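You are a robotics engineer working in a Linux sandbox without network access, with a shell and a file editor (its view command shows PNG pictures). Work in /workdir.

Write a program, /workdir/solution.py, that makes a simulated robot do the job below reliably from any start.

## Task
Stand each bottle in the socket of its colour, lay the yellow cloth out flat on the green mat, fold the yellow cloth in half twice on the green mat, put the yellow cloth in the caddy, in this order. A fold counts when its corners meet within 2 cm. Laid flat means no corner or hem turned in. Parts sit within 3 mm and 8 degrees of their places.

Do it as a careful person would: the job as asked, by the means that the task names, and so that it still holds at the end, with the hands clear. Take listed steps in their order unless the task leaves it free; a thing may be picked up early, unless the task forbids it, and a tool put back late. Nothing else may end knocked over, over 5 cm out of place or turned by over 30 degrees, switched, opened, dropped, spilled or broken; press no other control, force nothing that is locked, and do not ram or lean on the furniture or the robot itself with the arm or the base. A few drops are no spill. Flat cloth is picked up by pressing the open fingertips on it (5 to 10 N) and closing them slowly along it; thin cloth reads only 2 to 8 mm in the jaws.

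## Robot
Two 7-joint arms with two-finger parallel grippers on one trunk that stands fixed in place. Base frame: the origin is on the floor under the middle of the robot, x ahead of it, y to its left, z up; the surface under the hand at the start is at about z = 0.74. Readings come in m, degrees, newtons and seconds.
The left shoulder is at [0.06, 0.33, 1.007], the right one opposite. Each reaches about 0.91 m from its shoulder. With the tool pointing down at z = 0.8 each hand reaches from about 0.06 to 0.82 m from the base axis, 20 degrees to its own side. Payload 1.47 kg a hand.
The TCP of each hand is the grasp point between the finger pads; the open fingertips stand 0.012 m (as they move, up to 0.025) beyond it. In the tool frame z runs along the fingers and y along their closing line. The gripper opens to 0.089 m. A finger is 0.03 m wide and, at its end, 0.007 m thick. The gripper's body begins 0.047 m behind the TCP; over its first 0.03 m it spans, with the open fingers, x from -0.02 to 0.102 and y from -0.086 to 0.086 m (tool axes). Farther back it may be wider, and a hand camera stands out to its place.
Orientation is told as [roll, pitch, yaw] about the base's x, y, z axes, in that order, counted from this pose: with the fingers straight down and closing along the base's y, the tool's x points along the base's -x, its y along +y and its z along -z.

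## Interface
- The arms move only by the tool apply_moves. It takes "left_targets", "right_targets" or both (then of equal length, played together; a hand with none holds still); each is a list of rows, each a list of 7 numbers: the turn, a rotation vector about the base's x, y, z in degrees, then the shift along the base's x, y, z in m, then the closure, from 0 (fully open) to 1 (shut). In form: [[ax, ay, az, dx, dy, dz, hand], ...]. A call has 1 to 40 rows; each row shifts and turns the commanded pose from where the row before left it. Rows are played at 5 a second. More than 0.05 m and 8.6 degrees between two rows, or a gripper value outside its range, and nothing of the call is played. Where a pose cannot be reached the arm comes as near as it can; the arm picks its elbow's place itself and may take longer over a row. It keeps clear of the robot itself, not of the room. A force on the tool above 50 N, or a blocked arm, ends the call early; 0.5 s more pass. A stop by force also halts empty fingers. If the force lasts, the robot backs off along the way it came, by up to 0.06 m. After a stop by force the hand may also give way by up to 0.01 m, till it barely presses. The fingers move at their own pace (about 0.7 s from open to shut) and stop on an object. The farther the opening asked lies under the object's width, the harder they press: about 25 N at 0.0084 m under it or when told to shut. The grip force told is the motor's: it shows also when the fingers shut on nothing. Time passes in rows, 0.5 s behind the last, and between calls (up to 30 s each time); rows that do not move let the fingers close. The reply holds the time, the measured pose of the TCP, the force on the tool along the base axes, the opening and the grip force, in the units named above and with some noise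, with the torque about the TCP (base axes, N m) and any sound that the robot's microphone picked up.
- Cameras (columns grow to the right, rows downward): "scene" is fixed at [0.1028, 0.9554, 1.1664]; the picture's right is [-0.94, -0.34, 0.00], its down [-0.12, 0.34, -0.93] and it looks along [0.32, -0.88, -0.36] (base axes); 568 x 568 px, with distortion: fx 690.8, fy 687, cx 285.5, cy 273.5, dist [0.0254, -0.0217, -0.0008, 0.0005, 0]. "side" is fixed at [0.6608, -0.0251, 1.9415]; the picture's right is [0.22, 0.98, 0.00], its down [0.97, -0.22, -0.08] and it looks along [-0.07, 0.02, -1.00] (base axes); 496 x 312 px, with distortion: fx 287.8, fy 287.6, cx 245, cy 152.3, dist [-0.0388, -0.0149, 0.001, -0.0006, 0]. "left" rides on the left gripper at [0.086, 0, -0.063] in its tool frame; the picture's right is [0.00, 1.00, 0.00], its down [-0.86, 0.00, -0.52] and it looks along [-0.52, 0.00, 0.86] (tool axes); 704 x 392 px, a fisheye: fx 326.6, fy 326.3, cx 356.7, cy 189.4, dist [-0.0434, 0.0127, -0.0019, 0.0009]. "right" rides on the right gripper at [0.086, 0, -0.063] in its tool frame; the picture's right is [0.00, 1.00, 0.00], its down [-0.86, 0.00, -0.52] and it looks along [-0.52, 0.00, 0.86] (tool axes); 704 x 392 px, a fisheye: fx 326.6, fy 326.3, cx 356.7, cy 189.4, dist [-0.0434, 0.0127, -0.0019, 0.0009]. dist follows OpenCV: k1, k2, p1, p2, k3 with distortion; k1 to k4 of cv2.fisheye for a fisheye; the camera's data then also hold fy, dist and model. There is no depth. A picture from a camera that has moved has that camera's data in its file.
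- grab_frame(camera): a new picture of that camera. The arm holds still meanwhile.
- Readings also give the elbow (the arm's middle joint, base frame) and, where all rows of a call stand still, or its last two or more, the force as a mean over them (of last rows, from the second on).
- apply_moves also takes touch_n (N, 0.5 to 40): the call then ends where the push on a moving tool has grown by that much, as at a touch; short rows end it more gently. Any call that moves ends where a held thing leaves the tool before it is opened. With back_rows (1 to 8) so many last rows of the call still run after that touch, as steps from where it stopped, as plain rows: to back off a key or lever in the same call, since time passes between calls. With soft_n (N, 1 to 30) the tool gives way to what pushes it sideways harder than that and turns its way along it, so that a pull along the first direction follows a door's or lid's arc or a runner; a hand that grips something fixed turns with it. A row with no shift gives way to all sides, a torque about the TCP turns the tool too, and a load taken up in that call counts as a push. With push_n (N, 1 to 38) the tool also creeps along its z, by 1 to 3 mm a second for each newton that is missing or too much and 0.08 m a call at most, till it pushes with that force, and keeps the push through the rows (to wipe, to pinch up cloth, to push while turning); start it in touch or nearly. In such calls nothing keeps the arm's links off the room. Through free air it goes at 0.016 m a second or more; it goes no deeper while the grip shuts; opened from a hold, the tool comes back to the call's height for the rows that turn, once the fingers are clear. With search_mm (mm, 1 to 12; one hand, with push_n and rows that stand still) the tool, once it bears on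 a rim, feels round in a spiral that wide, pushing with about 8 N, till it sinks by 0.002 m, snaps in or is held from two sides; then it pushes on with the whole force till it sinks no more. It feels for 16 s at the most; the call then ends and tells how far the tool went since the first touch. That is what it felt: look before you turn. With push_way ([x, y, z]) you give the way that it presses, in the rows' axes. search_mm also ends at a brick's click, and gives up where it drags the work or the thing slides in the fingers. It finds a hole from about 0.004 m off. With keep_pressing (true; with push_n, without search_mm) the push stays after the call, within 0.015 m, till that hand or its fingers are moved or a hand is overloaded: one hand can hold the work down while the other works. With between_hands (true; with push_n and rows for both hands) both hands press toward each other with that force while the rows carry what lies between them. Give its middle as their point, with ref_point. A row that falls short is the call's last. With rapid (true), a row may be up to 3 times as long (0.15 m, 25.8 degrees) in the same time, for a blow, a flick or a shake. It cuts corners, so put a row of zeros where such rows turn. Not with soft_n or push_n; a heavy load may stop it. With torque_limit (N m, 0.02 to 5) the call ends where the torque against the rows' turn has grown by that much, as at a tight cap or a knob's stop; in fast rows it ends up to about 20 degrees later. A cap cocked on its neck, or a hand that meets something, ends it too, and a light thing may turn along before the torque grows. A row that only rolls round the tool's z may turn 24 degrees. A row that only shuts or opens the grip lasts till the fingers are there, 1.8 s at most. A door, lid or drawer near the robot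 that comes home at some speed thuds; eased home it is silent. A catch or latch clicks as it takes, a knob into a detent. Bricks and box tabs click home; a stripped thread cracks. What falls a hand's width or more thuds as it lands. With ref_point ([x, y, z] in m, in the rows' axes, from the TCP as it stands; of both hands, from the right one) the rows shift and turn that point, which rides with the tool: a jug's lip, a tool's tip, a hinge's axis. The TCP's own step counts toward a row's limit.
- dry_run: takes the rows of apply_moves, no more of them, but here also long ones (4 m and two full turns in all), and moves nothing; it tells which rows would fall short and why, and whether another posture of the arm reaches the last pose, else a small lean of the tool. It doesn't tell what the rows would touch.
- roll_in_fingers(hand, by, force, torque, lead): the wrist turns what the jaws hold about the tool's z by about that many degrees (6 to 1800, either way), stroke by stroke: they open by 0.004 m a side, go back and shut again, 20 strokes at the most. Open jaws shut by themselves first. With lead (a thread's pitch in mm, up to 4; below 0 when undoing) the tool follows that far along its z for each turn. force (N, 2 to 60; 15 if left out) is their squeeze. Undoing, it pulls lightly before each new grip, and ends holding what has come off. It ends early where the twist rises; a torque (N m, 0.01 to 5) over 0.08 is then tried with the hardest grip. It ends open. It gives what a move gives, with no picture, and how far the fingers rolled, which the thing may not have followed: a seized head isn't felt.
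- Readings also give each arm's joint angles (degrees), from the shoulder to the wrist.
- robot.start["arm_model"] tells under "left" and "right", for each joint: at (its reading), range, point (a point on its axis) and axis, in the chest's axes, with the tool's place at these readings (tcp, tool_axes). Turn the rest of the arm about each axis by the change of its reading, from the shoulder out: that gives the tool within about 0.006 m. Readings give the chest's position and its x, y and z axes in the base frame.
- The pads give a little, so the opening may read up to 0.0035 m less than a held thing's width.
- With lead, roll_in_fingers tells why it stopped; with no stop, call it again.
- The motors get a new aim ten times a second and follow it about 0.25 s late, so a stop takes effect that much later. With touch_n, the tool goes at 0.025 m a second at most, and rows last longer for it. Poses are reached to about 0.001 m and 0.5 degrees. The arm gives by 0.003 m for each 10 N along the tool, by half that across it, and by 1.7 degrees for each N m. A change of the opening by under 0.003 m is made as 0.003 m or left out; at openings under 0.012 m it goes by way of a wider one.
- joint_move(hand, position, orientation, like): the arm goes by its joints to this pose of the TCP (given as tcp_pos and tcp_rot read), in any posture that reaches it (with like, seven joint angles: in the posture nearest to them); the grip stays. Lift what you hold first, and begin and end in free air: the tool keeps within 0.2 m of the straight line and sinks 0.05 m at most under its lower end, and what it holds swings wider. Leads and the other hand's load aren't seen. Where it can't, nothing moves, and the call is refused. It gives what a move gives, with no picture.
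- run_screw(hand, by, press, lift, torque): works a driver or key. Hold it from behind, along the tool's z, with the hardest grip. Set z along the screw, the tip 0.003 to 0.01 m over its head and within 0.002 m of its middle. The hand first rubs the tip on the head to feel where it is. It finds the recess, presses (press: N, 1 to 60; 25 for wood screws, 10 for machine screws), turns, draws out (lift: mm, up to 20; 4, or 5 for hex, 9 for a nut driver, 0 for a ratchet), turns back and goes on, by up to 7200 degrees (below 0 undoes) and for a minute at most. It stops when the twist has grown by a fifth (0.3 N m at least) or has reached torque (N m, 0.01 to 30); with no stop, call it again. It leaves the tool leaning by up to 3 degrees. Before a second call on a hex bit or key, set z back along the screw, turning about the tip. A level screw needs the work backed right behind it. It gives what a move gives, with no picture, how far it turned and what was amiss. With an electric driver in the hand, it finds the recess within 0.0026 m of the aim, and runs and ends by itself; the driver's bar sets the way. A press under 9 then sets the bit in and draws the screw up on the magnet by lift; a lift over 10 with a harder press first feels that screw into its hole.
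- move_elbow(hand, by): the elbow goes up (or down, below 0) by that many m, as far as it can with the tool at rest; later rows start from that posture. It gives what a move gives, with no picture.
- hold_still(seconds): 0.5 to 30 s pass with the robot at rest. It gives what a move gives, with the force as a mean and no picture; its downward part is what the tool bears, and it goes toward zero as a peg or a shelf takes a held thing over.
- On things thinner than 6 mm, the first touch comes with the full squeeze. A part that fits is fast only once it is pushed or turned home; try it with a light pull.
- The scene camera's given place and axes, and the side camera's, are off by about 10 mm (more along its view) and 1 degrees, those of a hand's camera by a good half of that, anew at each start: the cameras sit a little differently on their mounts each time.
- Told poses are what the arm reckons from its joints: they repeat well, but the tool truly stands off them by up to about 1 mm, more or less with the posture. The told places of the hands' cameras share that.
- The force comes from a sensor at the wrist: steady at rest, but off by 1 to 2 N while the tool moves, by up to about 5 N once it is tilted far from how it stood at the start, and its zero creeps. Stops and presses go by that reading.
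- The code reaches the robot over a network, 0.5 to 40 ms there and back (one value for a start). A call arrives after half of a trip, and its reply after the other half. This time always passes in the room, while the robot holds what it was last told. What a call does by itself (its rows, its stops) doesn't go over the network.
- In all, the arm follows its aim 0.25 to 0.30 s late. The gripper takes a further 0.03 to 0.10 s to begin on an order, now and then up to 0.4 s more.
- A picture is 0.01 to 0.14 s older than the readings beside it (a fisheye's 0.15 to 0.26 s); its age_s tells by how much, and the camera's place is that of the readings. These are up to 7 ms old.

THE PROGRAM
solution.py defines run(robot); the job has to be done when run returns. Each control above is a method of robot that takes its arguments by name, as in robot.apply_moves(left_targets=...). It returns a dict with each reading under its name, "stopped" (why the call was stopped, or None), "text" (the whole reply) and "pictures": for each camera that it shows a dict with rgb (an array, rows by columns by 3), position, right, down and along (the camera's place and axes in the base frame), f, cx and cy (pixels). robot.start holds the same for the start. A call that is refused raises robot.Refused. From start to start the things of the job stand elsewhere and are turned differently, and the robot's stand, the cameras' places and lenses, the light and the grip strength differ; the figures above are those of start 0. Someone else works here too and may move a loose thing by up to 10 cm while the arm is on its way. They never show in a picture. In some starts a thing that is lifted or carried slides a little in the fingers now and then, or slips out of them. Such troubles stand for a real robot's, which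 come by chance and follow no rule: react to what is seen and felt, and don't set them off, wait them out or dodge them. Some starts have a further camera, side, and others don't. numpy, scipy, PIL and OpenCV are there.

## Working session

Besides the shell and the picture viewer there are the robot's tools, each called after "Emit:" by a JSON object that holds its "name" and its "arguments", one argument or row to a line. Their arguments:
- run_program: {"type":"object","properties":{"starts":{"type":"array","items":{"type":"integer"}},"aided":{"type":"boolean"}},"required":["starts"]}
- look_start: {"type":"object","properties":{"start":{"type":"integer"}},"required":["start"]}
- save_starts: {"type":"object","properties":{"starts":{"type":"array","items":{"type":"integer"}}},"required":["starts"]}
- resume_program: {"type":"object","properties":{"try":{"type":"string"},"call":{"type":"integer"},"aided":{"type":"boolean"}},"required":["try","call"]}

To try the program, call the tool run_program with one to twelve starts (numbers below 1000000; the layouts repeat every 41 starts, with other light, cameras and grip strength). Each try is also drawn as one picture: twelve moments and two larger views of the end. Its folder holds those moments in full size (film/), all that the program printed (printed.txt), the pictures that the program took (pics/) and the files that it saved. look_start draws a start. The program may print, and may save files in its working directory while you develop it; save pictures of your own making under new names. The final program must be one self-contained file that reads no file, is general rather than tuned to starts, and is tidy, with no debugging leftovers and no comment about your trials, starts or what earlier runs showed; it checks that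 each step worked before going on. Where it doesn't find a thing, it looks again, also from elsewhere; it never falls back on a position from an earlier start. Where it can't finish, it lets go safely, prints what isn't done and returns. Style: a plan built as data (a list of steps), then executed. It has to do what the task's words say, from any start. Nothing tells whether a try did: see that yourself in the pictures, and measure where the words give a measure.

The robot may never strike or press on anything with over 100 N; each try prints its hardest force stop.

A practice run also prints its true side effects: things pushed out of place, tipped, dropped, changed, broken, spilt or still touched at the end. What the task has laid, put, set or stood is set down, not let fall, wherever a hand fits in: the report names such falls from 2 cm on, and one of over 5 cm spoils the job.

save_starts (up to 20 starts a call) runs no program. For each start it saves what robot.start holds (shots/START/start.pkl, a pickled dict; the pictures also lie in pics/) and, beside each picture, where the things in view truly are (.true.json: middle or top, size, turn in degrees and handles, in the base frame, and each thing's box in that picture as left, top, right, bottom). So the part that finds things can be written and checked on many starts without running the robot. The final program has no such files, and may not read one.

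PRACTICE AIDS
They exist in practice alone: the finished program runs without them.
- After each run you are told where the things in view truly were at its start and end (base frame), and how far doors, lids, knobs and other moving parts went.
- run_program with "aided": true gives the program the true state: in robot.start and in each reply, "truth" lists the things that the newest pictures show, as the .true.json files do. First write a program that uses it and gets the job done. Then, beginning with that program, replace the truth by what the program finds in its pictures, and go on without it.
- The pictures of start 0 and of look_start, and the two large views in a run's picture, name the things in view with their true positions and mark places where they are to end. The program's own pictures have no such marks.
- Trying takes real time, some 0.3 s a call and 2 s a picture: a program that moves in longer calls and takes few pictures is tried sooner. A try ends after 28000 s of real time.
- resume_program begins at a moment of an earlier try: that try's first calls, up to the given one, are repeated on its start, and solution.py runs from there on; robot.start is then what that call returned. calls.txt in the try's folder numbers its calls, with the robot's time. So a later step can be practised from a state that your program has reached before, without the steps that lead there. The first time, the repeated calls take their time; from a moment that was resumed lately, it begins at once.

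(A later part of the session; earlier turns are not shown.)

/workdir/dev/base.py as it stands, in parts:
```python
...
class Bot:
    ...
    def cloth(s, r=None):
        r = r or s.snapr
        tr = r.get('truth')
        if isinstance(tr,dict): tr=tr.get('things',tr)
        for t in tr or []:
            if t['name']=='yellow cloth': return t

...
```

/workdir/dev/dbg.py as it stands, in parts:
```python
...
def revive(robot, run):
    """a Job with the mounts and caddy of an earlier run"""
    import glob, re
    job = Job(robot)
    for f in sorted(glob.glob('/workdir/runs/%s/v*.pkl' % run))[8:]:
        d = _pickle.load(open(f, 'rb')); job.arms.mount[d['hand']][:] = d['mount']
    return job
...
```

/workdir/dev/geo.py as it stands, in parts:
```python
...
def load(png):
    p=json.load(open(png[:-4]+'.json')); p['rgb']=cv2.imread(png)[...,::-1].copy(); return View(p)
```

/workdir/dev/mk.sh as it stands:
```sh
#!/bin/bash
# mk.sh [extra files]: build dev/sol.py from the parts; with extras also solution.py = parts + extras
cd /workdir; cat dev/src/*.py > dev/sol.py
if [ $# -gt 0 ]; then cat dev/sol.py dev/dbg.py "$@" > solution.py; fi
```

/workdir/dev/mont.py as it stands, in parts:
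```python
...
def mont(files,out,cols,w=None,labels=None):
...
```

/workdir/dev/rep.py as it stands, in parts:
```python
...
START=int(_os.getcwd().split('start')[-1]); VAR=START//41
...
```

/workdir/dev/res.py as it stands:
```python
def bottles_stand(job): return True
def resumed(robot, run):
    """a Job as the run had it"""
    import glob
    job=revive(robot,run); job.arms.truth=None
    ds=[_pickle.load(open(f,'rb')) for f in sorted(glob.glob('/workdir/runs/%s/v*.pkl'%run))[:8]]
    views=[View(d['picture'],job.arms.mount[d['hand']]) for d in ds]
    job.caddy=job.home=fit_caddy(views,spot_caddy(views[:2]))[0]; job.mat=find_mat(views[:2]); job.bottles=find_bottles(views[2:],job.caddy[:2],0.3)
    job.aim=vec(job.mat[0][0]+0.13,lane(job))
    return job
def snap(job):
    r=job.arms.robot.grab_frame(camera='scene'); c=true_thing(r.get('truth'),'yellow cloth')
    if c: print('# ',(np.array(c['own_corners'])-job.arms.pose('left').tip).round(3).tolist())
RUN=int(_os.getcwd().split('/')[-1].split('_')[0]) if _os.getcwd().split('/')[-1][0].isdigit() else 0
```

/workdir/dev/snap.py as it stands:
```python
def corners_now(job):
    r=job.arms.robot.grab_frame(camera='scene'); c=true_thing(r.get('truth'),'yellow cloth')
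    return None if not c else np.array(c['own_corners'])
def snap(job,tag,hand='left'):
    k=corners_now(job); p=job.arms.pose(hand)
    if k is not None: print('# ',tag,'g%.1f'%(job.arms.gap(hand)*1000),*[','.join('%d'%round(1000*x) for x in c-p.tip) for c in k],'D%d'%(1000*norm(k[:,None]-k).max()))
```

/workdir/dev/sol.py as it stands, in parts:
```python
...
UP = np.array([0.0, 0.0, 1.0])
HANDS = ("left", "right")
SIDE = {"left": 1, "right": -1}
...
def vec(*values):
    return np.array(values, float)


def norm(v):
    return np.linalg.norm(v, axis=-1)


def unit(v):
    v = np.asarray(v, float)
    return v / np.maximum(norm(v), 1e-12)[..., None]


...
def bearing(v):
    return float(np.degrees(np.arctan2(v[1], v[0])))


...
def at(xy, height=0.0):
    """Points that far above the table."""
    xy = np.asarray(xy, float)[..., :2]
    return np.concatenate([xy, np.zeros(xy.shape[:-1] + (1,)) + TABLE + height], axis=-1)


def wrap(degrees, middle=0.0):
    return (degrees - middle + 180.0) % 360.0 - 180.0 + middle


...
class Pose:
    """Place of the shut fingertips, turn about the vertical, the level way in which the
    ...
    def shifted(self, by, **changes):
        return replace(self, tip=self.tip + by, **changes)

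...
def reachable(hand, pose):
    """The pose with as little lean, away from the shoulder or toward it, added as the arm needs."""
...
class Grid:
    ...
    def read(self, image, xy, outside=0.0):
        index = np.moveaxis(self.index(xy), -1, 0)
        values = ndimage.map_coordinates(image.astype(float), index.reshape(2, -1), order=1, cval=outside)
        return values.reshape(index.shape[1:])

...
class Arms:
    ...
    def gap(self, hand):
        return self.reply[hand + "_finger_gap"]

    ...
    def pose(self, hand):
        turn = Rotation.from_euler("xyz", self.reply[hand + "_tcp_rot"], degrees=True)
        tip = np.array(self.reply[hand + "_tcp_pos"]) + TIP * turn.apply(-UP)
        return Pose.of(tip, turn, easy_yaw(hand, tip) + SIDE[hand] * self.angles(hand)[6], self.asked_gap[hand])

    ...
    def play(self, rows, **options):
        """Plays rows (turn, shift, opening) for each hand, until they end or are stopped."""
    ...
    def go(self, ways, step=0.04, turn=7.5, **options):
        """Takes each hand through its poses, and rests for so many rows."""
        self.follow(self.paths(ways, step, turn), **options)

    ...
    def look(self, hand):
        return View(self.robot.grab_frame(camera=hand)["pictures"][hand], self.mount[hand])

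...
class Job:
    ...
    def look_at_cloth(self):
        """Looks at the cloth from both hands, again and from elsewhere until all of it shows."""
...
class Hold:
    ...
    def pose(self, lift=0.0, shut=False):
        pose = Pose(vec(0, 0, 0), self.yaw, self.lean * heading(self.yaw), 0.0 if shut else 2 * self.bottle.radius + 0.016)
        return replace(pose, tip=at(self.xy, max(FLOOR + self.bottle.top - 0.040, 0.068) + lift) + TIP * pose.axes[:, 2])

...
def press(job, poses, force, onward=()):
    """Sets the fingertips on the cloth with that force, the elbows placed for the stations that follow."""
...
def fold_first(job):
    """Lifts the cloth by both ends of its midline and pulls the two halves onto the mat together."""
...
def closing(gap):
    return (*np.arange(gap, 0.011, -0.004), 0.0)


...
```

View /workdir/runs/084_start44/film.png

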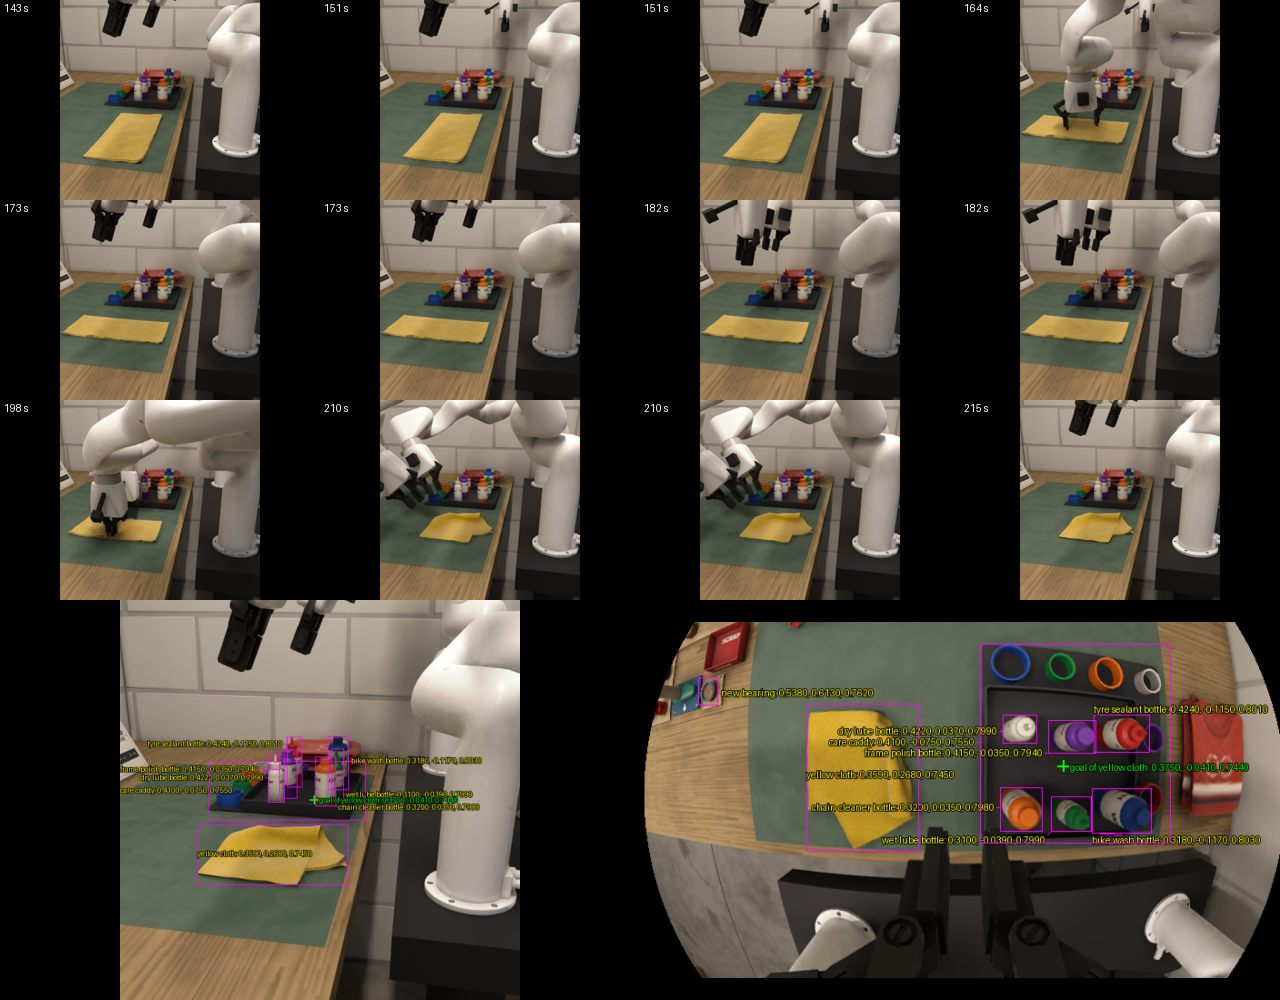

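```bash
cd /workdir/dev; cat > x2.py <<'E'
def run(robot):
    job=revive(robot,'045_start44'); arms=job.arms; F={85:7.5,86:12}.get(RUN,7.5)
    arms.asked_gap={h:0.05 for h in HANDS}
    push=dict(push_n=F,push_way=[0,0,-1]); 
    if F!=7.5: arms.play({h:[[0]*6+[0.05]]*3 for h in HANDS},**push)
    arms.look('left'); arms.look('right')
    for gaps in ((0.046,0.042),(0.038,0.034),(0.03,0.026),(0.022,0.018),(0.014,0.0)):
        arms.play({h:[[0]*6+[g] for g in gaps] for h in HANDS},**push); arms.look('left'); arms.look('right'); print('# ',arms.gap('left'),arms.gap('right'),arms.reply['left_force'],arms.reply['right_force'])
    arms.go({h:arms.pose(h).shifted(0.025*UP) for h in HANDS},step=0.01); arms.look('left'); arms.look('right'); print('# ',arms.gap('left'),arms.gap('right'))
E
./mk.sh dev/rep.py dev/res.py dev/snap.py dev/x2.py; cat both.py b7.py mont.py
```

```text
import glob,cv2,sys,os,numpy as np
from mont import mont
# both.py run [first]: scene crops on top, left-hand pictures below
os.system('python3 scn.py 6 '+sys.argv[1]); a=cv2.imread('m1.png')
fs=sorted(glob.glob('/workdir/runs/%s/pics/*left.png'%sys.argv[1]))[1:5]
b=np.hstack([cv2.resize(cv2.imread(f)[60:392,156:556],None,fx=1.2,fy=1.2,interpolation=cv2.INTER_CUBIC) for f in fs])
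w=max(a.shape[1],b.shape[1]); P=lambda x:np.pad(x,((0,0),(0,w-x.shape[1]),(0,0)))
cv2.imwrite('m1.png',np.vstack([P(a),P(b)]))
from off import *
import os; H=float(os.environ.get("H",0.21)); ims=[]
for a in sys.argv[2:]:
  rr,_,which=a.partition(':')
  for r in sorted(glob.glob('/workdir/runs/%s'%rr)):
    vs,M=loadrun(r.split('/')[-1])
    for l in open(r+'/log.txt'):
        if l.startswith('# look'):
            n=int(l.split()[2].rstrip("+")); vv=vs[n-2:n]
            if which and str(n) not in which.split(',') and l.split()[3] not in which.split(','): continue
            c=Cloth(vv,mat_of(vs)); im=cloth_pic(vv,c,truth=tt(vv[0].truth,'yellow cloth'),box=c.area>0.09 or 'fold' in l,half=H,cell=H/150)
            cv2.putText(im,r.split('start')[1]+':%d '%n+l.split()[3],(30,16),0,0.5,(0,255,255)); ims.append(im)
mont(ims,'m1.png',int(sys.argv[1]))
import sys,cv2,numpy as np
def mont(files,out,cols,w=None,labels=None):
    ims=[cv2.imread(f) if isinstance(f,str) else f for f in files]
    if w is None: w=ims[0].shape[1]
    h=int(ims[0].shape[0]*w/ims[0].shape[1])
    ims=[cv2.resize(i,(w,h),interpolation=cv2.INTER_AREA) for i in ims]
    for k,i in enumerate(ims):
        cv2.putText(i,str(labels[k]) if labels else str(k),(4,16),0,0.55,(255,0,255),2)
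    while len(ims)%cols: ims.append(np.zeros_like(ims[0]))
    cv2.imwrite(out,np.vstack([np.hstack(ims[r:r+cols]) for r in range(0,len(ims),cols)]))
if __name__=='__main__':
    mont(sys.argv[4:],sys.argv[1],int(sys.argv[2]),int(sys.argv[3]),[f.split('/')[-1][:-4] for f in sys.argv[4:]])
```

Emit:
{"name": "resume_program", "arguments": {
  "try": "runs/084_start44",
  "call": 94,
  "aided": true
}}

```text
start 44: the program ran to its end; ended at 205 s after 20 calls; force stops 0; side effects: care cloth is still touched; picture: runs/085_start44/film.png
truly, at the start (base frame, m): bike wash bottle middle [0.318, -0.117, 0.803], turned -110.0 degrees; wet lube bottle middle [0.31, -0.039, 0.799], turned -97.0 degrees; chain cleaner bottle middle [0.32, 0.035, 0.798], turned -84.0 degrees; dry lube bottle middle [0.422, 0.037, 0.799], turned -70.0 degrees; frame polish bottle middle [0.415, -0.035, 0.794], turned -70.0 degrees; tyre sealant bottle middle [0.424, -0.115, 0.801], turned -70.0 degrees; yellow cloth middle [0.466, 0.319, 0.761], its own corners [[0.502, 0.196, 0.743], [0.498, 0.315, 0.741], [0.348, 0.428, 0.741], [0.551, 0.316, 0.746]], 30% lying open; green mat top [0.51, 0.125, 0.74], turned -90.0 degrees; caddy top [0.375, -0.041, 0.744], turned -90.0 degrees; folded red jersey middle [0.405, -0.375, 0.771], turned -89.0 degrees; folded red jersey middle [0.415, -0.371, 0.75], turned -91.0 degrees; care caddy middle [0.41, -0.075, 0.755], turned -90.0 degrees
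truly, at the end (base frame, m): bike wash bottle middle [0.318, -0.117, 0.803], turned -110.0 degrees; wet lube bottle middle [0.31, -0.039, 0.799], turned -97.0 degrees; chain cleaner bottle middle [0.32, 0.035, 0.798], turned -84.0 degrees; dry lube bottle middle [0.422, 0.037, 0.799], turned -70.0 degrees; frame polish bottle middle [0.415, -0.035, 0.794], turned -70.0 degrees; tyre sealant bottle middle [0.424, -0.115, 0.801], turned -70.0 degrees; yellow cloth middle [0.427, 0.28, 0.746], its own corners [[0.285, 0.353, 0.748], [0.558, 0.351, 0.748], [0.565, 0.351, 0.749], [0.294, 0.353, 0.742]], 45% lying open; green mat top [0.51, 0.125, 0.74], turned -90.0 degrees; caddy top [0.375, -0.041, 0.744], turned -90.0 degrees; care caddy middle [0.41, -0.075, 0.755], turned -90.0 degrees; red junior jersey middle [0.723, 0.349, 0.772], its own corners (two of the hem, then the upper outer ends) [[0.644, 0.345, 0.741], [0.716, 0.353, 0.741], [0.772, 0.251, 0.741], [0.668, 0.426, 0.741]], the middle of its top edge [0.807, 0.327, 0.745], 21% lying open; new bearing middle [0.538, 0.613, 0.762], turned -90.0 degrees; scrap tin middle [0.625, 0.575, 0.754], turned -90.0 degrees; short black stem middle [0.73, 0.623, 0.778], turned 0.0 degrees
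#  0.0425 0.0414 [-0.8, 0.4, 7.6] [-1.3, -0.7, 8.2]
#  0.0337 0.0329 [-1.4, 0.9, 9.4] [0.6, 0.5, 7.8]
#  0.0259 0.0259 [-0.5, -0.9, 6.5] [-0.1, -0.1, 7.9]
#  0.0181 0.0178 [-0.9, -0.2, 8.8] [-0.1, 0.0, 7.6]
#  0.0048 0.0059 [1.2, -0.5, 6.1] [0.8, 0.6, 7.4]
#  0.0022 0.0022
```

```bash
cd /workdir/dev; cat > hands.py <<'E'
import glob,cv2,sys,numpy as np
from mont import mont
ims=[]
for h in sys.argv[2:]:
    fs=[f for f in sorted(glob.glob('/workdir/runs/%s/pics/*%s.png'%(sys.argv[1],h)))][-7:]
    ims+=[cv2.resize(cv2.imread(f)[190:350,257:457],None,fx=2,fy=2,interpolation=cv2.INTER_CUBIC) for f in fs]+[np.zeros((320,400,3),np.uint8)]
mont(ims,'m1.png',4)
E
python3 hands.py 085_start44 left right
```

```text
(no output)
```

View /workdir/dev/m1.png

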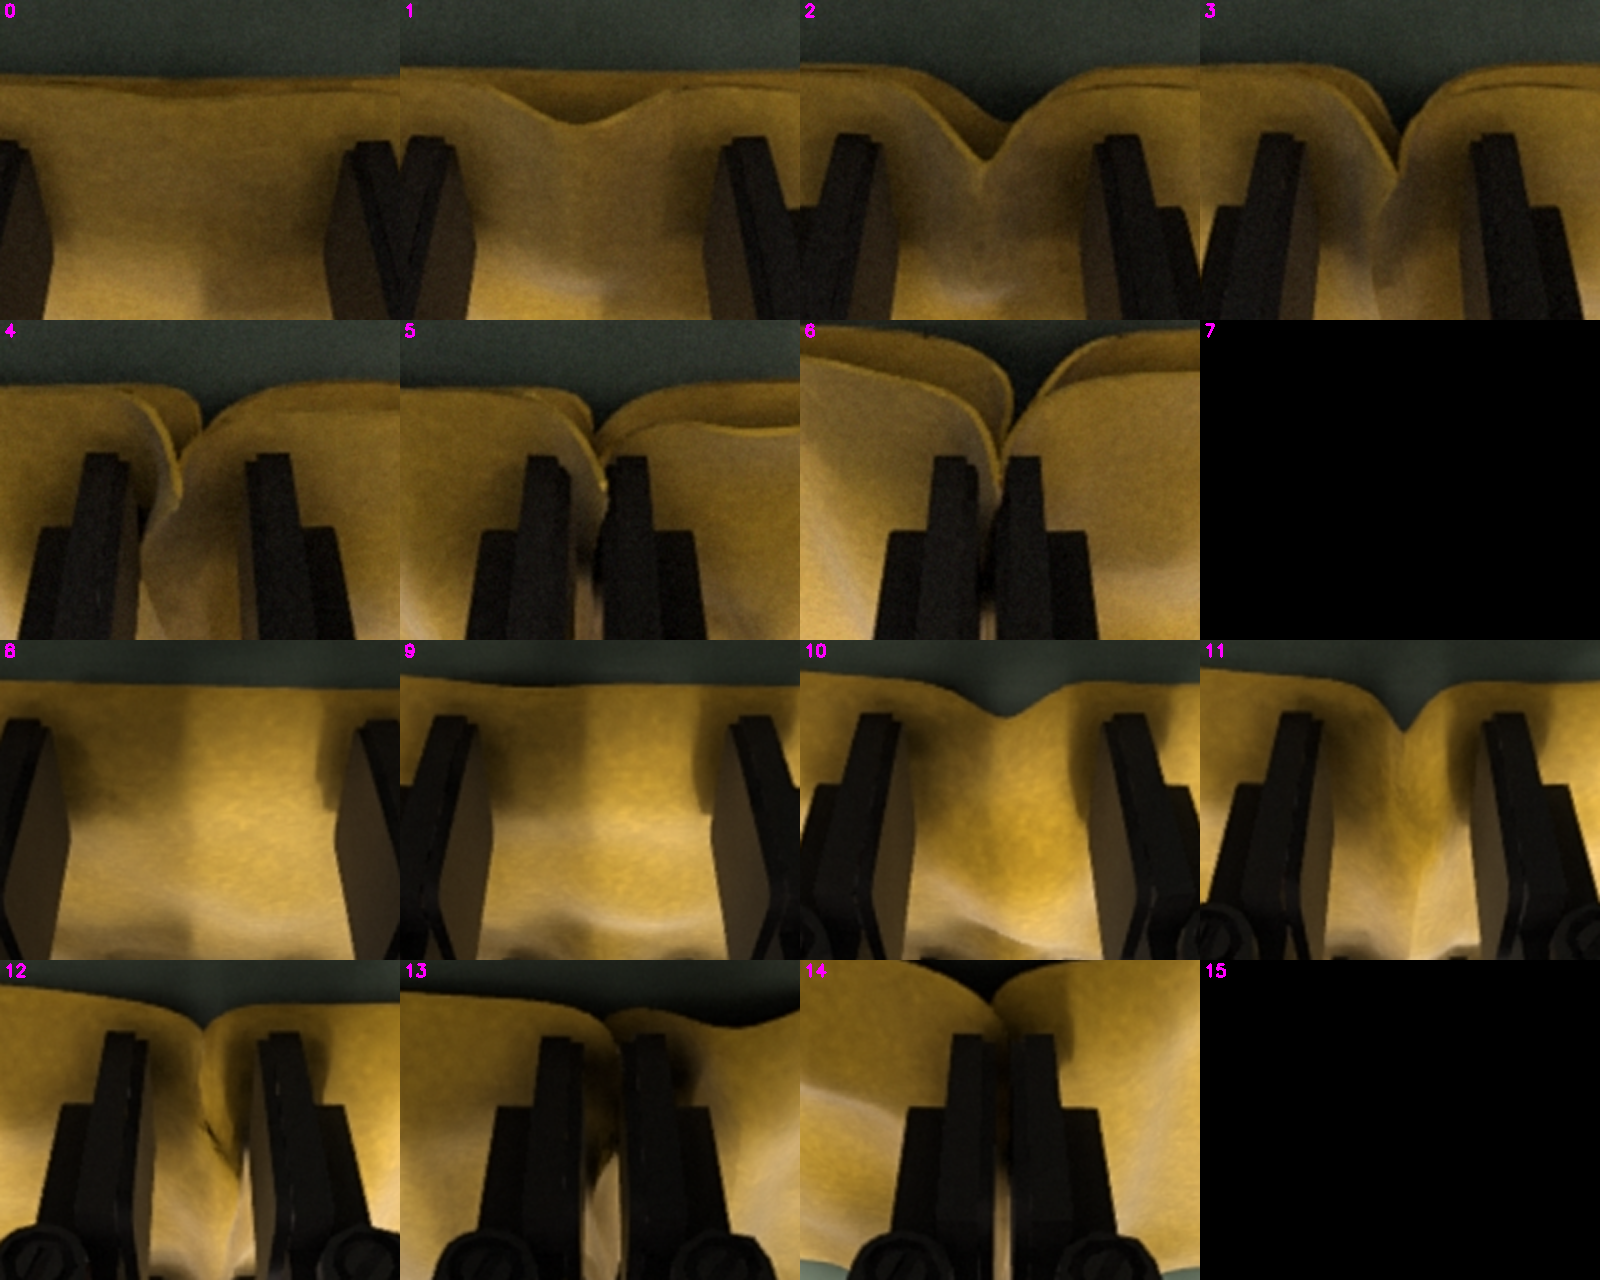

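```bash
cd /workdir/dev; cat > x2.py <<'E'
def run(robot):
    job=revive(robot,'045_start44'); arms=job.arms; G,F={86:(0.072,10),87:(0.05,14),88:(0.088,10)}.get(RUN,(0.072,10))
    arms.asked_gap={h:0.05 for h in HANDS}; P={h:arms.pose(h) for h in HANDS}
    push=dict(push_n=F,push_way=[0,0,-1]); 
    if G!=0.05:
        arms.go({h:[p.shifted(0.012*UP),p.shifted(0.012*UP,gap=G)] for h,p in P.items()},rest=1)
        arms.go({h:p.shifted(0.002*UP,gap=G) for h,p in P.items()},step=0.004,touch_n=3)
    arms.play({h:[[0]*6+[G]]*3 for h in HANDS},**push)
    g=list(closing(G))[1:]
    for gaps in (g[:1],g[1:2],g[2:4],g[4:-3],g[-3:]):
        arms.play({h:[[0]*6+[x] for x in gaps] for h in HANDS},**push); arms.look('left')
    snap(job,'shut'); print('# ',arms.gap('right'))
    arms.go({h:arms.pose(h).shifted(0.025*UP) for h in HANDS},step=0.01); arms.look('left')
    arms.go({h:arms.pose(h).shifted(0.145*UP) for h in HANDS},step=0.025,rest=3); arms.look('left'); snap(job,'hang'); print('# ',arms.gap('right'))
E
./mk.sh dev/rep.py dev/res.py dev/snap.py dev/x2.py
```

```text
(no output)
```

Emit:
{"name": "resume_program", "arguments": {
  "try": "runs/084_start44",
  "call": 94,
  "aided": true
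}}

```text
start 44: the program ran to its end; ended at 209 s after 19 calls; force stops 0; side effects: care cloth is still touched; picture: runs/086_start44/film.png
truly, at the start (base frame, m): bike wash bottle middle [0.318, -0.117, 0.803], turned -110.0 degrees; wet lube bottle middle [0.31, -0.039, 0.799], turned -97.0 degrees; chain cleaner bottle middle [0.32, 0.035, 0.798], turned -84.0 degrees; dry lube bottle middle [0.422, 0.037, 0.799], turned -70.0 degrees; frame polish bottle middle [0.415, -0.035, 0.794], turned -70.0 degrees; tyre sealant bottle middle [0.424, -0.115, 0.801], turned -70.0 degrees; yellow cloth middle [0.466, 0.319, 0.761], its own corners [[0.502, 0.196, 0.743], [0.498, 0.315, 0.741], [0.348, 0.428, 0.741], [0.551, 0.316, 0.746]], 30% lying open; green mat top [0.51, 0.125, 0.74], turned -90.0 degrees; caddy top [0.375, -0.041, 0.744], turned -90.0 degrees; folded red jersey middle [0.405, -0.375, 0.771], turned -89.0 degrees; folded red jersey middle [0.415, -0.371, 0.75], turned -91.0 degrees; care caddy middle [0.41, -0.075, 0.755], turned -90.0 degrees
truly, at the end (base frame, m): bike wash bottle middle [0.318, -0.117, 0.803], turned -110.0 degrees; wet lube bottle middle [0.31, -0.039, 0.799], turned -97.0 degrees; chain cleaner bottle middle [0.32, 0.035, 0.798], turned -84.0 degrees; dry lube bottle middle [0.422, 0.037, 0.799], turned -70.0 degrees; frame polish bottle middle [0.415, -0.035, 0.794], turned -70.0 degrees; tyre sealant bottle middle [0.424, -0.115, 0.801], turned -70.0 degrees; yellow cloth middle [0.426, 0.286, 0.854], its own corners [[0.41, 0.368, 0.786], [0.43, 0.355, 0.791], [0.43, 0.349, 0.769], [0.412, 0.359, 0.785]], 6% lying open; green mat top [0.51, 0.125, 0.74], turned -90.0 degrees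; caddy top [0.375, -0.041, 0.744], turned -90.0 degrees; red junior jersey middle [0.723, 0.349, 0.772], its own corners (two of the hem, then the upper outer ends) [[0.644, 0.345, 0.741], [0.716, 0.353, 0.741], [0.772, 0.251, 0.741], [0.668, 0.426, 0.741]], the middle of its top edge [0.807, 0.327, 0.745], 21% lying open; new bearing middle [0.538, 0.613, 0.762], turned -90.0 degrees; care caddy middle [0.41, -0.075, 0.755], turned -90.0 degrees; scrap tin middle [0.625, 0.575, 0.754], turned -90.0 degrees; short black stem middle [0.73, 0.623, 0.778], turned 0.0 degrees
#  shut g4.1 -127,33,7 120,19,1 132,16,6 -121,32,0 D259
#  0.0044
#  hang g4.1 -15,37,-124 5,24,-119 5,18,-141 -13,28,-125 D32
#  0.0044
```

Emit:
{"name": "resume_program", "arguments": {
  "try": "runs/084_start44",
  "call": 94,
  "aided": true
}}

```text
start 44: the program ran to its end; ended at 208 s after 17 calls; force stops 0; side effects: care cloth is still touched; picture: runs/087_start44/film.png
truly, at the start (base frame, m): bike wash bottle middle [0.318, -0.117, 0.803], turned -110.0 degrees; wet lube bottle middle [0.31, -0.039, 0.799], turned -97.0 degrees; chain cleaner bottle middle [0.32, 0.035, 0.798], turned -84.0 degrees; dry lube bottle middle [0.422, 0.037, 0.799], turned -70.0 degrees; frame polish bottle middle [0.415, -0.035, 0.794], turned -70.0 degrees; tyre sealant bottle middle [0.424, -0.115, 0.801], turned -70.0 degrees; yellow cloth middle [0.466, 0.319, 0.761], its own corners [[0.502, 0.196, 0.743], [0.498, 0.315, 0.741], [0.348, 0.428, 0.741], [0.551, 0.316, 0.746]], 30% lying open; green mat top [0.51, 0.125, 0.74], turned -90.0 degrees; caddy top [0.375, -0.041, 0.744], turned -90.0 degrees; folded red jersey middle [0.405, -0.375, 0.771], turned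 -89.0 degrees; folded red jersey middle [0.415, -0.371, 0.75], turned -91.0 degrees; care caddy middle [0.41, -0.075, 0.755], turned -90.0 degrees
truly, at the end (base frame, m): bike wash bottle middle [0.318, -0.117, 0.803], turned -110.0 degrees; wet lube bottle middle [0.31, -0.039, 0.799], turned -97.0 degrees; chain cleaner bottle middle [0.32, 0.035, 0.798], turned -84.0 degrees; dry lube bottle middle [0.422, 0.037, 0.799], turned -70.0 degrees; frame polish bottle middle [0.415, -0.035, 0.794], turned -70.0 degrees; tyre sealant bottle middle [0.424, -0.115, 0.801], turned -70.0 degrees; yellow cloth middle [0.426, 0.279, 0.83], its own corners [[0.409, 0.363, 0.766], [0.434, 0.355, 0.768], [0.435, 0.333, 0.741], [0.407, 0.318, 0.741]], 7% lying open; green mat top [0.51, 0.125, 0.74], turned -90.0 degrees; caddy top [0.375, -0.041, 0.744], turned -90.0 degrees; red junior jersey middle [0.723, 0.349, 0.772], its own corners (two of the hem, then the upper outer ends) [[0.644, 0.345, 0.741], [0.716, 0.353, 0.741], [0.772, 0.251, 0.741], [0.668, 0.426, 0.741]], the middle of its top edge [0.807, 0.327, 0.745], 21% lying open; care caddy middle [0.41, -0.075, 0.755], turned -90.0 degrees; new bearing middle [0.538, 0.613, 0.762], turned -90.0 degrees; scrap tin middle [0.625, 0.575, 0.754], turned -90.0 degrees; short black stem middle [0.73, 0.623, 0.778], turned 0.0 degrees
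#  shut g5.2 -141,23,6 134,19,5 140,19,6 -134,23,-1 D281
#  0.0052
#  hang g2.2 -17,31,-141 10,23,-139 10,1,-166 -18,-14,-166 D53
#  0.003
```

Emit:
{"name": "resume_program", "arguments": {
  "try": "runs/084_start44",
  "call": 94,
  "aided": true
}}

```text
start 44: the program ran to its end; ended at 213 s after 19 calls; force stops 0; side effects: care cloth is still touched; picture: runs/088_start44/film.png
truly, at the start (base frame, m): bike wash bottle middle [0.318, -0.117, 0.803], turned -110.0 degrees; wet lube bottle middle [0.31, -0.039, 0.799], turned -97.0 degrees; chain cleaner bottle middle [0.32, 0.035, 0.798], turned -84.0 degrees; dry lube bottle middle [0.422, 0.037, 0.799], turned -70.0 degrees; frame polish bottle middle [0.415, -0.035, 0.794], turned -70.0 degrees; tyre sealant bottle middle [0.424, -0.115, 0.801], turned -70.0 degrees; yellow cloth middle [0.466, 0.319, 0.761], its own corners [[0.502, 0.196, 0.743], [0.498, 0.315, 0.741], [0.348, 0.428, 0.741], [0.551, 0.316, 0.746]], 30% lying open; green mat top [0.51, 0.125, 0.74], turned -90.0 degrees; caddy top [0.375, -0.041, 0.744], turned -90.0 degrees; folded red jersey middle [0.405, -0.375, 0.771], turned -89.0 degrees; folded red jersey middle [0.415, -0.371, 0.75], turned -91.0 degrees; care caddy middle [0.41, -0.075, 0.755], turned -90.0 degrees
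truly, at the end (base frame, m): bike wash bottle middle [0.318, -0.117, 0.803], turned -110.0 degrees; wet lube bottle middle [0.31, -0.039, 0.799], turned -97.0 degrees; chain cleaner bottle middle [0.32, 0.035, 0.798], turned -84.0 degrees; dry lube bottle middle [0.422, 0.037, 0.799], turned -70.0 degrees; frame polish bottle middle [0.415, -0.035, 0.794], turned -70.0 degrees; tyre sealant bottle middle [0.424, -0.115, 0.801], turned -70.0 degrees; yellow cloth middle [0.426, 0.28, 0.855], its own corners [[0.415, 0.352, 0.78], [0.426, 0.352, 0.797], [0.428, 0.337, 0.767], [0.401, 0.333, 0.772]], 8% lying open; green mat top [0.51, 0.125, 0.74], turned -90.0 degrees; caddy top [0.375, -0.041, 0.744], turned -90.0 degrees; red junior jersey middle [0.723, 0.349, 0.772], its own corners (two of the hem, then the upper outer ends) [[0.644, 0.345, 0.741], [0.716, 0.353, 0.741], [0.772, 0.251, 0.741], [0.668, 0.426, 0.741]], the middle of its top edge [0.807, 0.327, 0.745], 21% lying open; new bearing middle [0.538, 0.613, 0.762], turned -90.0 degrees; care caddy middle [0.41, -0.075, 0.755], turned -90.0 degrees; scrap tin middle [0.625, 0.575, 0.754], turned -90.0 degrees; short black stem middle [0.73, 0.623, 0.778], turned 0.0 degrees
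#  shut g11.8 -124,28,6 114,22,3 124,21,6 -115,28,-2 D248
#  0.0067
#  hang g11.5 -12,20,-129 0,20,-112 2,5,-142 -26,1,-137 D40
#  0.0044
```

```bash
cd /workdir/runs; cat > ../dev/y2.py <<'E'
import pickle,numpy as np,glob,re,sys
def K(r,n):
    t=pickle.load(open('%s/v%03d.pkl'%(r,n),'rb'))['truth']; t=t.get('things',t) if isinstance(t,dict) else t
    c=[x for x in t or [] if x['name']=='yellow cloth']; return np.array(c[0]['own_corners']) if c else None
for r in sorted(sum([glob.glob(a) for a in sys.argv[1:]],[])):
    try: L=[l for l in open(r+'/log.txt') if l.startswith('# look')]
    except: continue
    for p,l in zip(L,L[1:]):
        if 'fold_first A0.5' not in l: continue
        a,b=K(r,int(p.split()[2].rstrip('+'))),K(r,int(l.split()[2].rstrip('+')))
        if a is None or b is None: continue
        o=np.argsort(a[:,0]); near=o[:2][np.argsort(a[o[:2],1])]; far=o[2:][np.argsort(a[o[2:],1])]
        u=(a[near[1]]+a[far[1]]-a[near[0]]-a[far[0]])[:2]; v=(a[far].sum(0)-a[near].sum(0))[:2]
        g=np.degrees(np.arcsin(u@v/np.linalg.norm(u)/np.linalg.norm(v)))
        d=(b[far]-b[near])*1000
        print(r,'shear %.1f rot %.0f'%(g,np.degrees(np.arctan2(-u[0],u[1]))),'z0',((a[[*near,*far],2]-.74)*1000).round().astype(int),'far-near R',d[0].round().astype(int),'L',d[1].round().astype(int),'z',((b[[*near,*far],2]-.74)*1000).round().astype(int))
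E
python3 ../dev/y2.py '04[0-9]*' '05*' '064*'
```

```text
044_start1 shear 1.8 rot -0 z0 [3 1 1 1] far-near R [ 7  4 -2] L [31  7  0] z [3 1 1 1]
044_start101 shear 1.9 rot 5 z0 [ 1 11  8  1] far-near R [31  7  0] L [-1  4 -3] z [1 9 1 6]
044_start19 shear 1.4 rot 3 z0 [3 9 2 1] far-near R [ 0  9 -3] L [-1  1 -4] z [ 4 12  1  8]
044_start3 shear 2.6 rot -1 z0 [3 1 1 2] far-near R [ 5  9 -3] L [27  4  0] z [6 1 3 1]
044_start44 shear 1.7 rot 1 z0 [2 1 4 1] far-near R [9 7 1] L [29  8  0] z [2 1 3 1]
044_start85 shear 1.9 rot 3 z0 [2 1 4 1] far-near R [ 3  7 -2] L [-4  7 -2] z [3 3 1 1]
045_start101 shear 2.0 rot 2 z0 [ 3 14  2  1] far-near R [ 1  4 -6] L [-6  7 -8] z [ 7 17  1  9]
045_start42 shear 1.1 rot -3 z0 [3 1 1 1] far-near R [ 3  6 -6] L [-2  1  0] z [16  9 10  9]
045_start44 shear 2.6 rot -2 z0 [2 1 1 7] far-near R [-1 10 -7] L [-1  6  0] z [8 9 1 9]
045_start50 shear 1.7 rot -3 z0 [6 1 3 7] far-near R [ 0  5 -7] L [-1  9 -5] z [8 6 1 1]
045_start60 shear 1.7 rot 0 z0 [3 8 1 1] far-near R [ 0  5 -7] L [-3  6 -9] z [11 11  4  2]
045_start83 shear 2.3 rot -2 z0 [3 1 1 1] far-near R [ 1  4 -7] L [-2  4  1] z [8 8 1 9]
045_start85 shear -2.1 rot 1 z0 [18  3  1 15] far-near R [ -7 -11 -21] L [-5 -1 -4] z [22  5  1  1]
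045_start9 shear -0.9 rot -2 z0 [3 1 9 1] far-near R [  0  -5 -10] L [-15  -8   3] z [11  3  1  6]
045_start91 shear -0.7 rot 0 z0 [ 3  3  1 18] far-near R [-3  2 -3] L [ 0  4 -7] z [6 8 3 1]
047_start83 shear 82.2 rot 7 z0 [8 1 8 9] far-near R [286 124   1] L [285 126   8] z [8 1 9 9]
048_start83 shear 82.2 rot 7 z0 [8 1 8 9] far-near R [304  60   1] L [304  63   8] z [8 1 9 9]
049_start44 shear 82.7 rot 7 z0 [8 1 9 9] far-near R [306  56   0] L [303  56   7] z [9 2 9 9]
055_start101 shear 2.4 rot -1 z0 [ 2  7 12  1] far-near R [  2   4 -17] L [-1  5 -8] z [18  9  1  1]
055_start107 shear 1.0 rot -0 z0 [ 4  1 18  4] far-near R [ -2  -4 -10] L [-4  2 -2] z [11  3  1  1]
055_start109 shear 3.4 rot -4 z0 [ 1 19  1  2] far-near R [ 2 10 -4] L [-10   8 -11] z [11 21  7 10]
055_start113 shear 2.8 rot -4 z0 [2 4 1 1] far-near R [-14  21   1] L [ 5 16 -5] z [11  6 12  1]
055_start113 shear -1.5 rot 8 z0 [11  4  9  1] far-near R [ -4 -11 -15] L [  1 -18  -7] z [16 17  1 10]
055_start114 shear 1.6 rot -3 z0 [2 1 1 1] far-near R [ 2  8 -5] L [1 5 0] z [6 9 1 9]
055_start115 shear -3.0 rot -1 z0 [ 3  1  9 17] far-near R [-2 -8 -4] L [ 1 -9 -2] z [5 3 1 1]
055_start116 shear 0.3 rot -1 z0 [ 1  1 15 16] far-near R [-2  1 -1] L [ 0  7 -2] z [2 3 1 1]
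055_start117 shear 0.1 rot -1 z0 [ 1  1 17 16] far-near R [-1  1 -6] L [ 0  2 -6] z [7 7 1 1]
055_start118 shear -2.4 rot -1 z0 [ 3  1  1 21] far-near R [-2 -8  0] L [-1 -5  0] z [7 1 7 1]
055_start119 shear 0.5 rot -3 z0 [11  4 15  3] far-near R [ -2  -2 -14] L [ 3  3 -5] z [15  6  1  1]
064_start120 shear 2.4 rot -2 z0 [ 4 19  1 19] far-near R [ 0 11 -7] L [-11  12 -23] z [19 24 12  1]
064_start121 shear -0.9 rot 2 z0 [ 1  2 13 17] far-near R [-1 -8 -2] L [-3  1 -8] z [3 9 1 1]
064_start122 shear 0.6 rot 3 z0 [ 1  1 14  6] far-near R [ 1  3 -1] L [ 1  0 -2] z [2 3 1 1]
064_start123 shear -0.1 rot -3 z0 [1 3 1 1] far-near R [ 0  4 -3] L [ 1 -1 -2] z [15 12 12 10]
064_start124 shear 1.5 rot -3 z0 [3 1 1 1] far-near R [ 0  7 -5] L [0 4 1] z [6 8 1 9]
064_start125 shear 2.5 rot -1 z0 [ 1  5 16  6] far-near R [ 0  9 -6] L [ 0  6 -7] z [7 8 1 1]
064_start126 shear 1.9 rot -3 z0 [3 1 1 1] far-near R [-1  5 -4] L [-2  9  1] z [7 4 3 5]
064_start127 shear 1.5 rot -3 z0 [2 6 1 1] far-near R [ 1  6 -3] L [-1  7 -4] z [11  8  8  4]
064_start128 shear -2.0 rot -3 z0 [ 3  1  3 16] far-near R [-2 -7 -4] L [ 0 -5 -1] z [5 2 1 1]
064_start128 shear -1.9 rot 7 z0 [ 5  1  8 14] far-near R [-3 -9 -6] L [-1 -3 -2] z [7 3 1 1]
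```

```bash
cd /workdir/runs; cat > ../dev/y3.py <<'E'
import pickle,numpy as np,glob,re,sys
exec(open('../dev/y2.py').read().split('for r in sorted')[0])
for r in sorted(sum([glob.glob(a) for a in sys.argv[1:]],[])):
    try: L=[l for l in open(r+'/log.txt') if l.startswith('# look')]
    except: continue
    o=[]
    for l in L:
        m=re.search(r'\|(\d\.\d+)',l)
        if not m or float(m[1])<0.95: continue
        a=K(r,int(l.split()[2].rstrip('+'))); d=lambda i,j:np.linalg.norm(a[i]-a[j])*1000
        o.append('%s %d/%d z%s'%(l.split()[3][:11],d(0,2),d(1,3),','.join('%d'%round(x) for x in (a[:,2]-.74)*1000)))
    if o: print(r[4:],' | '.join(o[-4:]))
E
python3 ../dev/y3.py '055*' '064*'
```

```text
start101 flatten 447/438 z2,7,2,2 | spread(2,3) 449/420 z2,7,1,10 | draw_back 450/422 z2,7,1,11 | iron 447/429 z2,7,1,12
start107 spread(2,3) 427/404 z4,1,12,15 | draw_back 432/409 z4,1,13,15 | iron 443/435 z4,1,4,18
start109 iron 448/412 z1,3,1,24 | iron 447/423 z1,3,1,25 | spread(2,1) 442/408 z1,1,2,24 | draw_back 444/418 z1,1,2,19
start110 spread(1,0) 430/399 z14,6,10,18 | draw_back 437/403 z11,6,9,16 | iron 437/417 z10,6,9,22 | iron 436/433 z10,6,9,19
start113 spread(2,1) 440/419 z2,1,1,4 | spread(3,0) 431/420 z9,11,4,1 | spread(3,0) 420/404 z19,19,5,11 | draw_back 430/414 z18,18,4,11
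start114 spread(2,3) 437/421 z2,1,1,1 | draw_back 442/430 z2,1,1,1
start115 draw_back 440/408 z1,3,11,21 | iron 450/426 z1,3,9,17 | draw_back 446/378 z3,14,1,1 | iron 445/422 z3,16,1,1
start116 spread(2,1) 435/412 z1,18,15,1 | draw_back 439/415 z1,18,17,1 | iron 438/435 z1,15,16,1
start117 draw_back 438/404 z1,22,17,1 | iron 436/414 z1,23,16,1 | iron 438/437 z1,17,16,1
start118 iron 448/433 z1,3,1,17 | spread(3,2) 435/421 z1,3,3,25 | draw_back 440/424 z1,3,1,25 | iron 450/432 z1,3,1,21
start119 spread(2,3) 435/415 z11,4,4,14 | draw_back 438/419 z12,4,2,14 | iron 437/434 z11,4,3,15
start120 iron 446/417 z4,22,6,1 | iron 445/436 z4,16,5,1 | spread(0,3) 437/420 z20,17,5,1 | draw_back 441/423 z19,19,4,1
start121 draw_back 424/420 z17,1,2,14 | iron 440/433 z13,1,2,17 | spread(3,0) 430/407 z14,4,1,13 | draw_back 434/412 z13,5,1,13
start122 spread(0,1) 439/417 z13,15,1,1 | draw_back 444/420 z6,20,1,1 | iron 444/423 z6,20,1,1 | iron 444/439 z6,14,1,1
start123 spread(0,1) 430/420 z1,1,1,3 | draw_back 433/434 z1,1,1,3
start124 spread(2,3) 439/424 z3,1,1,1 | draw_back 444/433 z3,1,1,1
start125 draw_back 442/410 z1,15,12,5 | iron 442/428 z1,14,12,5 | flatten 442/428 z1,14,12,5 | spread(2,1) 443/424 z1,16,6,5
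start126 draw_back 440/426 z3,1,12,1 | iron 452/437 z3,1,1,1 | spread(1?,2 435/410 z1,5,1,1 | draw_back 439/417 z1,5,1,1
start127 draw_back 445/416 z2,6,1,1 | iron 445/433 z2,6,1,1 | spread(3,0) 435/399 z19,10,1,1 | draw_back 439/408 z18,10,1,1
start128 iron 449/434 z1,3,3,16 | spread(3,2) 435/415 z1,5,10,15 | draw_back 439/420 z1,5,10,16 | iron 448/433 z1,5,8,14
```

```bash
cd /workdir/dev; cat ../runs/045_start44/printed.txt | cut -c1-120; grep -n grab ../runs/045_start44/calls.txt | tail -12 | tr '\n' ';'; cat > x3.py <<'E'
def stretch(job,force,by,inset=0.05):
    box=job.cloth.box(); a,b=min(((box[k],box[k+2]) for k in (0,1)),key=lambda p:norm(p[0]-p[1])); left,right=(a,b) if a[1]>b[1] else (b,a)
    way=unit(left-right)
    poses={h:reachable(h,Pose(at(c-SIDE[h]*inset*way),wrap(bearing(way),180*SIDE[h]+45*SIDE[h]),gap=0.0)) for h,c in zip(HANDS,(left,right))}
    press(job,poses,force)
    job.arms.play({h:[[0,0,0,*(SIDE[h]*way*by/6),0,0]]*6 for h in HANDS},push_n=force,push_way=[0,0,-1]); diag(job,'taut'); print('# ',job.arms.reply['left_force'],job.arms.reply['right_force'])
def diag(job,tag):
    k=corners_now(job); b=job.cloth.box()
    print('# ',tag,'true %.0f %.0f'%(1000*norm(k[0]-k[2]),1000*norm(k[1]-k[3])),(1000*norm(k-np.roll(k,1,axis=0))).round(),'box %.0f %.0f'%(1000*norm(b[0]-b[2]),1000*norm(b[1]-b[3])))
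def run(robot):
    job=resumed(robot,'045_start%d'%START); job.aim=vec(0.43,0.3); job.look_at_cloth(); diag(job,'start')
    for F,by in ((4,0.015),(9,0.02)):
        stretch(job,F,by); job.look_at_cloth(); diag(job,'after')
    LAST[0]='fold_first'; fold_first(job); job.look_at_cloth()
E
./mk.sh dev/rep.py dev/res.py dev/snap.py dev/x3.py
```

```text
# look 10 start A0.30 |0.30 z 3 1 1 6 t50
# span 0.254 [1.9, 2.2]
# look 12 spread(2,3) A1.01 box 307 312 313 314 f8 |0.97 z 2 1 7 1 d 305 306 424 444 t100
# look 14 fold_first A0.53 box 157 159 314 321 f4 |0.53 z 8 9 9 1 d 6 12 t142
# look 16 fold_second A0.27 box 152 161 163 168 f9 |0.27 z 13 1 1 9 d 23 xy 20 t175
# real 372
14:14 25.0 s grab_frame;18:18 33.5 s grab_frame;20:20 37.2 s grab_frame;22:22 40.9 s grab_frame;25:25 50.6 s grab_frame;26:26 50.7 s grab_frame;47:47 100.9 s grab_frame;48:48 100.9 s grab_frame;67:67 142.7 s grab_frame;68:68 142.7 s grab_frame;81:81 175.4 s grab_frame;82:82 175.4 s grab_frame;
```

Emit:
{"name": "resume_program", "arguments": {
  "try": "runs/045_start44",
  "call": 48,
  "aided": true
}}

```text
start 44: the program crashed; ended at 140 s after 29 calls; force stops 0; side effects: none; picture: runs/089_start44/film.png
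truly, at the start (base frame, m): bike wash bottle middle [0.318, -0.117, 0.803], turned -110.0 degrees; wet lube bottle middle [0.31, -0.039, 0.799], turned -97.0 degrees; chain cleaner bottle middle [0.32, 0.035, 0.798], turned -84.0 degrees; dry lube bottle middle [0.422, 0.037, 0.799], turned -70.0 degrees; frame polish bottle middle [0.415, -0.035, 0.794], turned -70.0 degrees; tyre sealant bottle middle [0.424, -0.115, 0.801], turned -70.0 degrees; yellow cloth middle [0.466, 0.319, 0.761], its own corners [[0.502, 0.196, 0.743], [0.498, 0.315, 0.741], [0.348, 0.428, 0.741], [0.551, 0.316, 0.746]], 30% lying open; green mat top [0.51, 0.125, 0.74], turned -90.0 degrees; caddy top [0.375, -0.041, 0.744], turned -90.0 degrees; folded red jersey middle [0.405, -0.375, 0.771], turned -89.0 degrees; folded red jersey middle [0.415, -0.371, 0.75], turned -91.0 degrees; care caddy middle [0.41, -0.075, 0.755], turned -90.0 degrees
truly, at the end (base frame, m): bike wash bottle middle [0.318, -0.117, 0.803], turned -110.0 degrees; wet lube bottle middle [0.31, -0.039, 0.799], turned -97.0 degrees; chain cleaner bottle middle [0.32, 0.035, 0.798], turned -84.0 degrees; dry lube bottle middle [0.422, 0.037, 0.799], turned -70.0 degrees; frame polish bottle middle [0.415, -0.035, 0.794], turned -70.0 degrees; tyre sealant bottle middle [0.424, -0.115, 0.801], turned -70.0 degrees; yellow cloth middle [0.446, 0.308, 0.741], its own corners [[0.287, 0.156, 0.742], [0.291, 0.467, 0.741], [0.598, 0.46, 0.745], [0.602, 0.151, 0.741]], 98% lying open; green mat top [0.51, 0.125, 0.74], turned -90.0 degrees; caddy top [0.375, -0.041, 0.744], turned -90.0 degrees; scrap tin middle [0.625, 0.575, 0.754], turned -90.0 degrees; red junior jersey middle [0.723, 0.349, 0.772], its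 own corners (two of the hem, then the upper outer ends) [[0.644, 0.345, 0.741], [0.716, 0.353, 0.741], [0.772, 0.251, 0.741], [0.668, 0.426, 0.741]], the middle of its top edge [0.807, 0.327, 0.745], 21% lying open; new bearing middle [0.538, 0.613, 0.762], turned -90.0 degrees; short black stem middle [0.73, 0.623, 0.778], turned 0.0 degrees; care caddy middle [0.41, -0.075, 0.755], turned -90.0 degrees; rusty bearing middle [0.712, 0.733, 0.762], turned -90.0 degrees; red steerer sleeve middle [0.54, 0.83, 0.765], turned -90.0 degrees
# look 2 start A1.01 box 307 311 313 314 f8 |0.97 z 2 1 7 1 d 305 306 424 444 t106
#  start true 444 424 [306. 311. 305. 306.] box 448 431
#  taut true 436 452 [317. 316. 312. 310.] box 448 431
#  [1.0, -1.0, 4.2] [-1.4, 1.0, 4.0]
# look 4 start A1.02 box 309 310 311 313 f5 |0.98 z 2 1 5 1 d 307 309 435 443 t127
#  after true 435 443 [315. 311. 307. 309.] box 433 447
Traceback (most recent call last):
  File "solution.py", line 1805, in run
    stretch(job,F,by); job.look_at_cloth(); diag(job,'after')
    ~~~~~~~^^^^^^^^^^
  File "solution.py", line 1797, in stretch
    press(job,poses,force)
    ~~~~~^^^^^^^^^^^^^^^^^
  File "solution.py", line 1225, in press
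    arms.travel({h: above(h, p) for h, p in poses.items()})
    ~~~~~~~~~~~^^^^^^^^^^^^^^^^^^^^^^^^^^^^^^^^^^^^^^^^^^^^
  File "solution.py", line 461, in travel
    count = max(min(self.tuck(hand, path[1:]) for hand, path in paths.items()), 3)
                ~~~^^^^^^^^^^^^^^^^^^^^^^^^^^^^^^^^^^^^^^^^^^^^^^^^^^^^^^^^^^^
  File "solution.py", line 461, in <genexpr>
    count = max(min(self.tuck(hand, path[1:]) for hand, path in paths.items()), 3)
                    ~~~~~~~~~^^^^^^^^^^^^^^^^
  File "solution.py", line 1683, in _log_tuck
    n = _tuck(self, hand, way)
  File "solution.py", line 453, in tuck
    self.reply = self.robot.joint_move(hand=hand, position=self.reply[hand + "_tcp_pos"],
                 ~~~~~~~~~~~~~~~~~~~~~^^^^^^^^^^^^^^^^^^^^^^^^^^^^^^^^^^^^^^^^^^^^^^^^^^^
Refused: it found no way there; nothing moved
```

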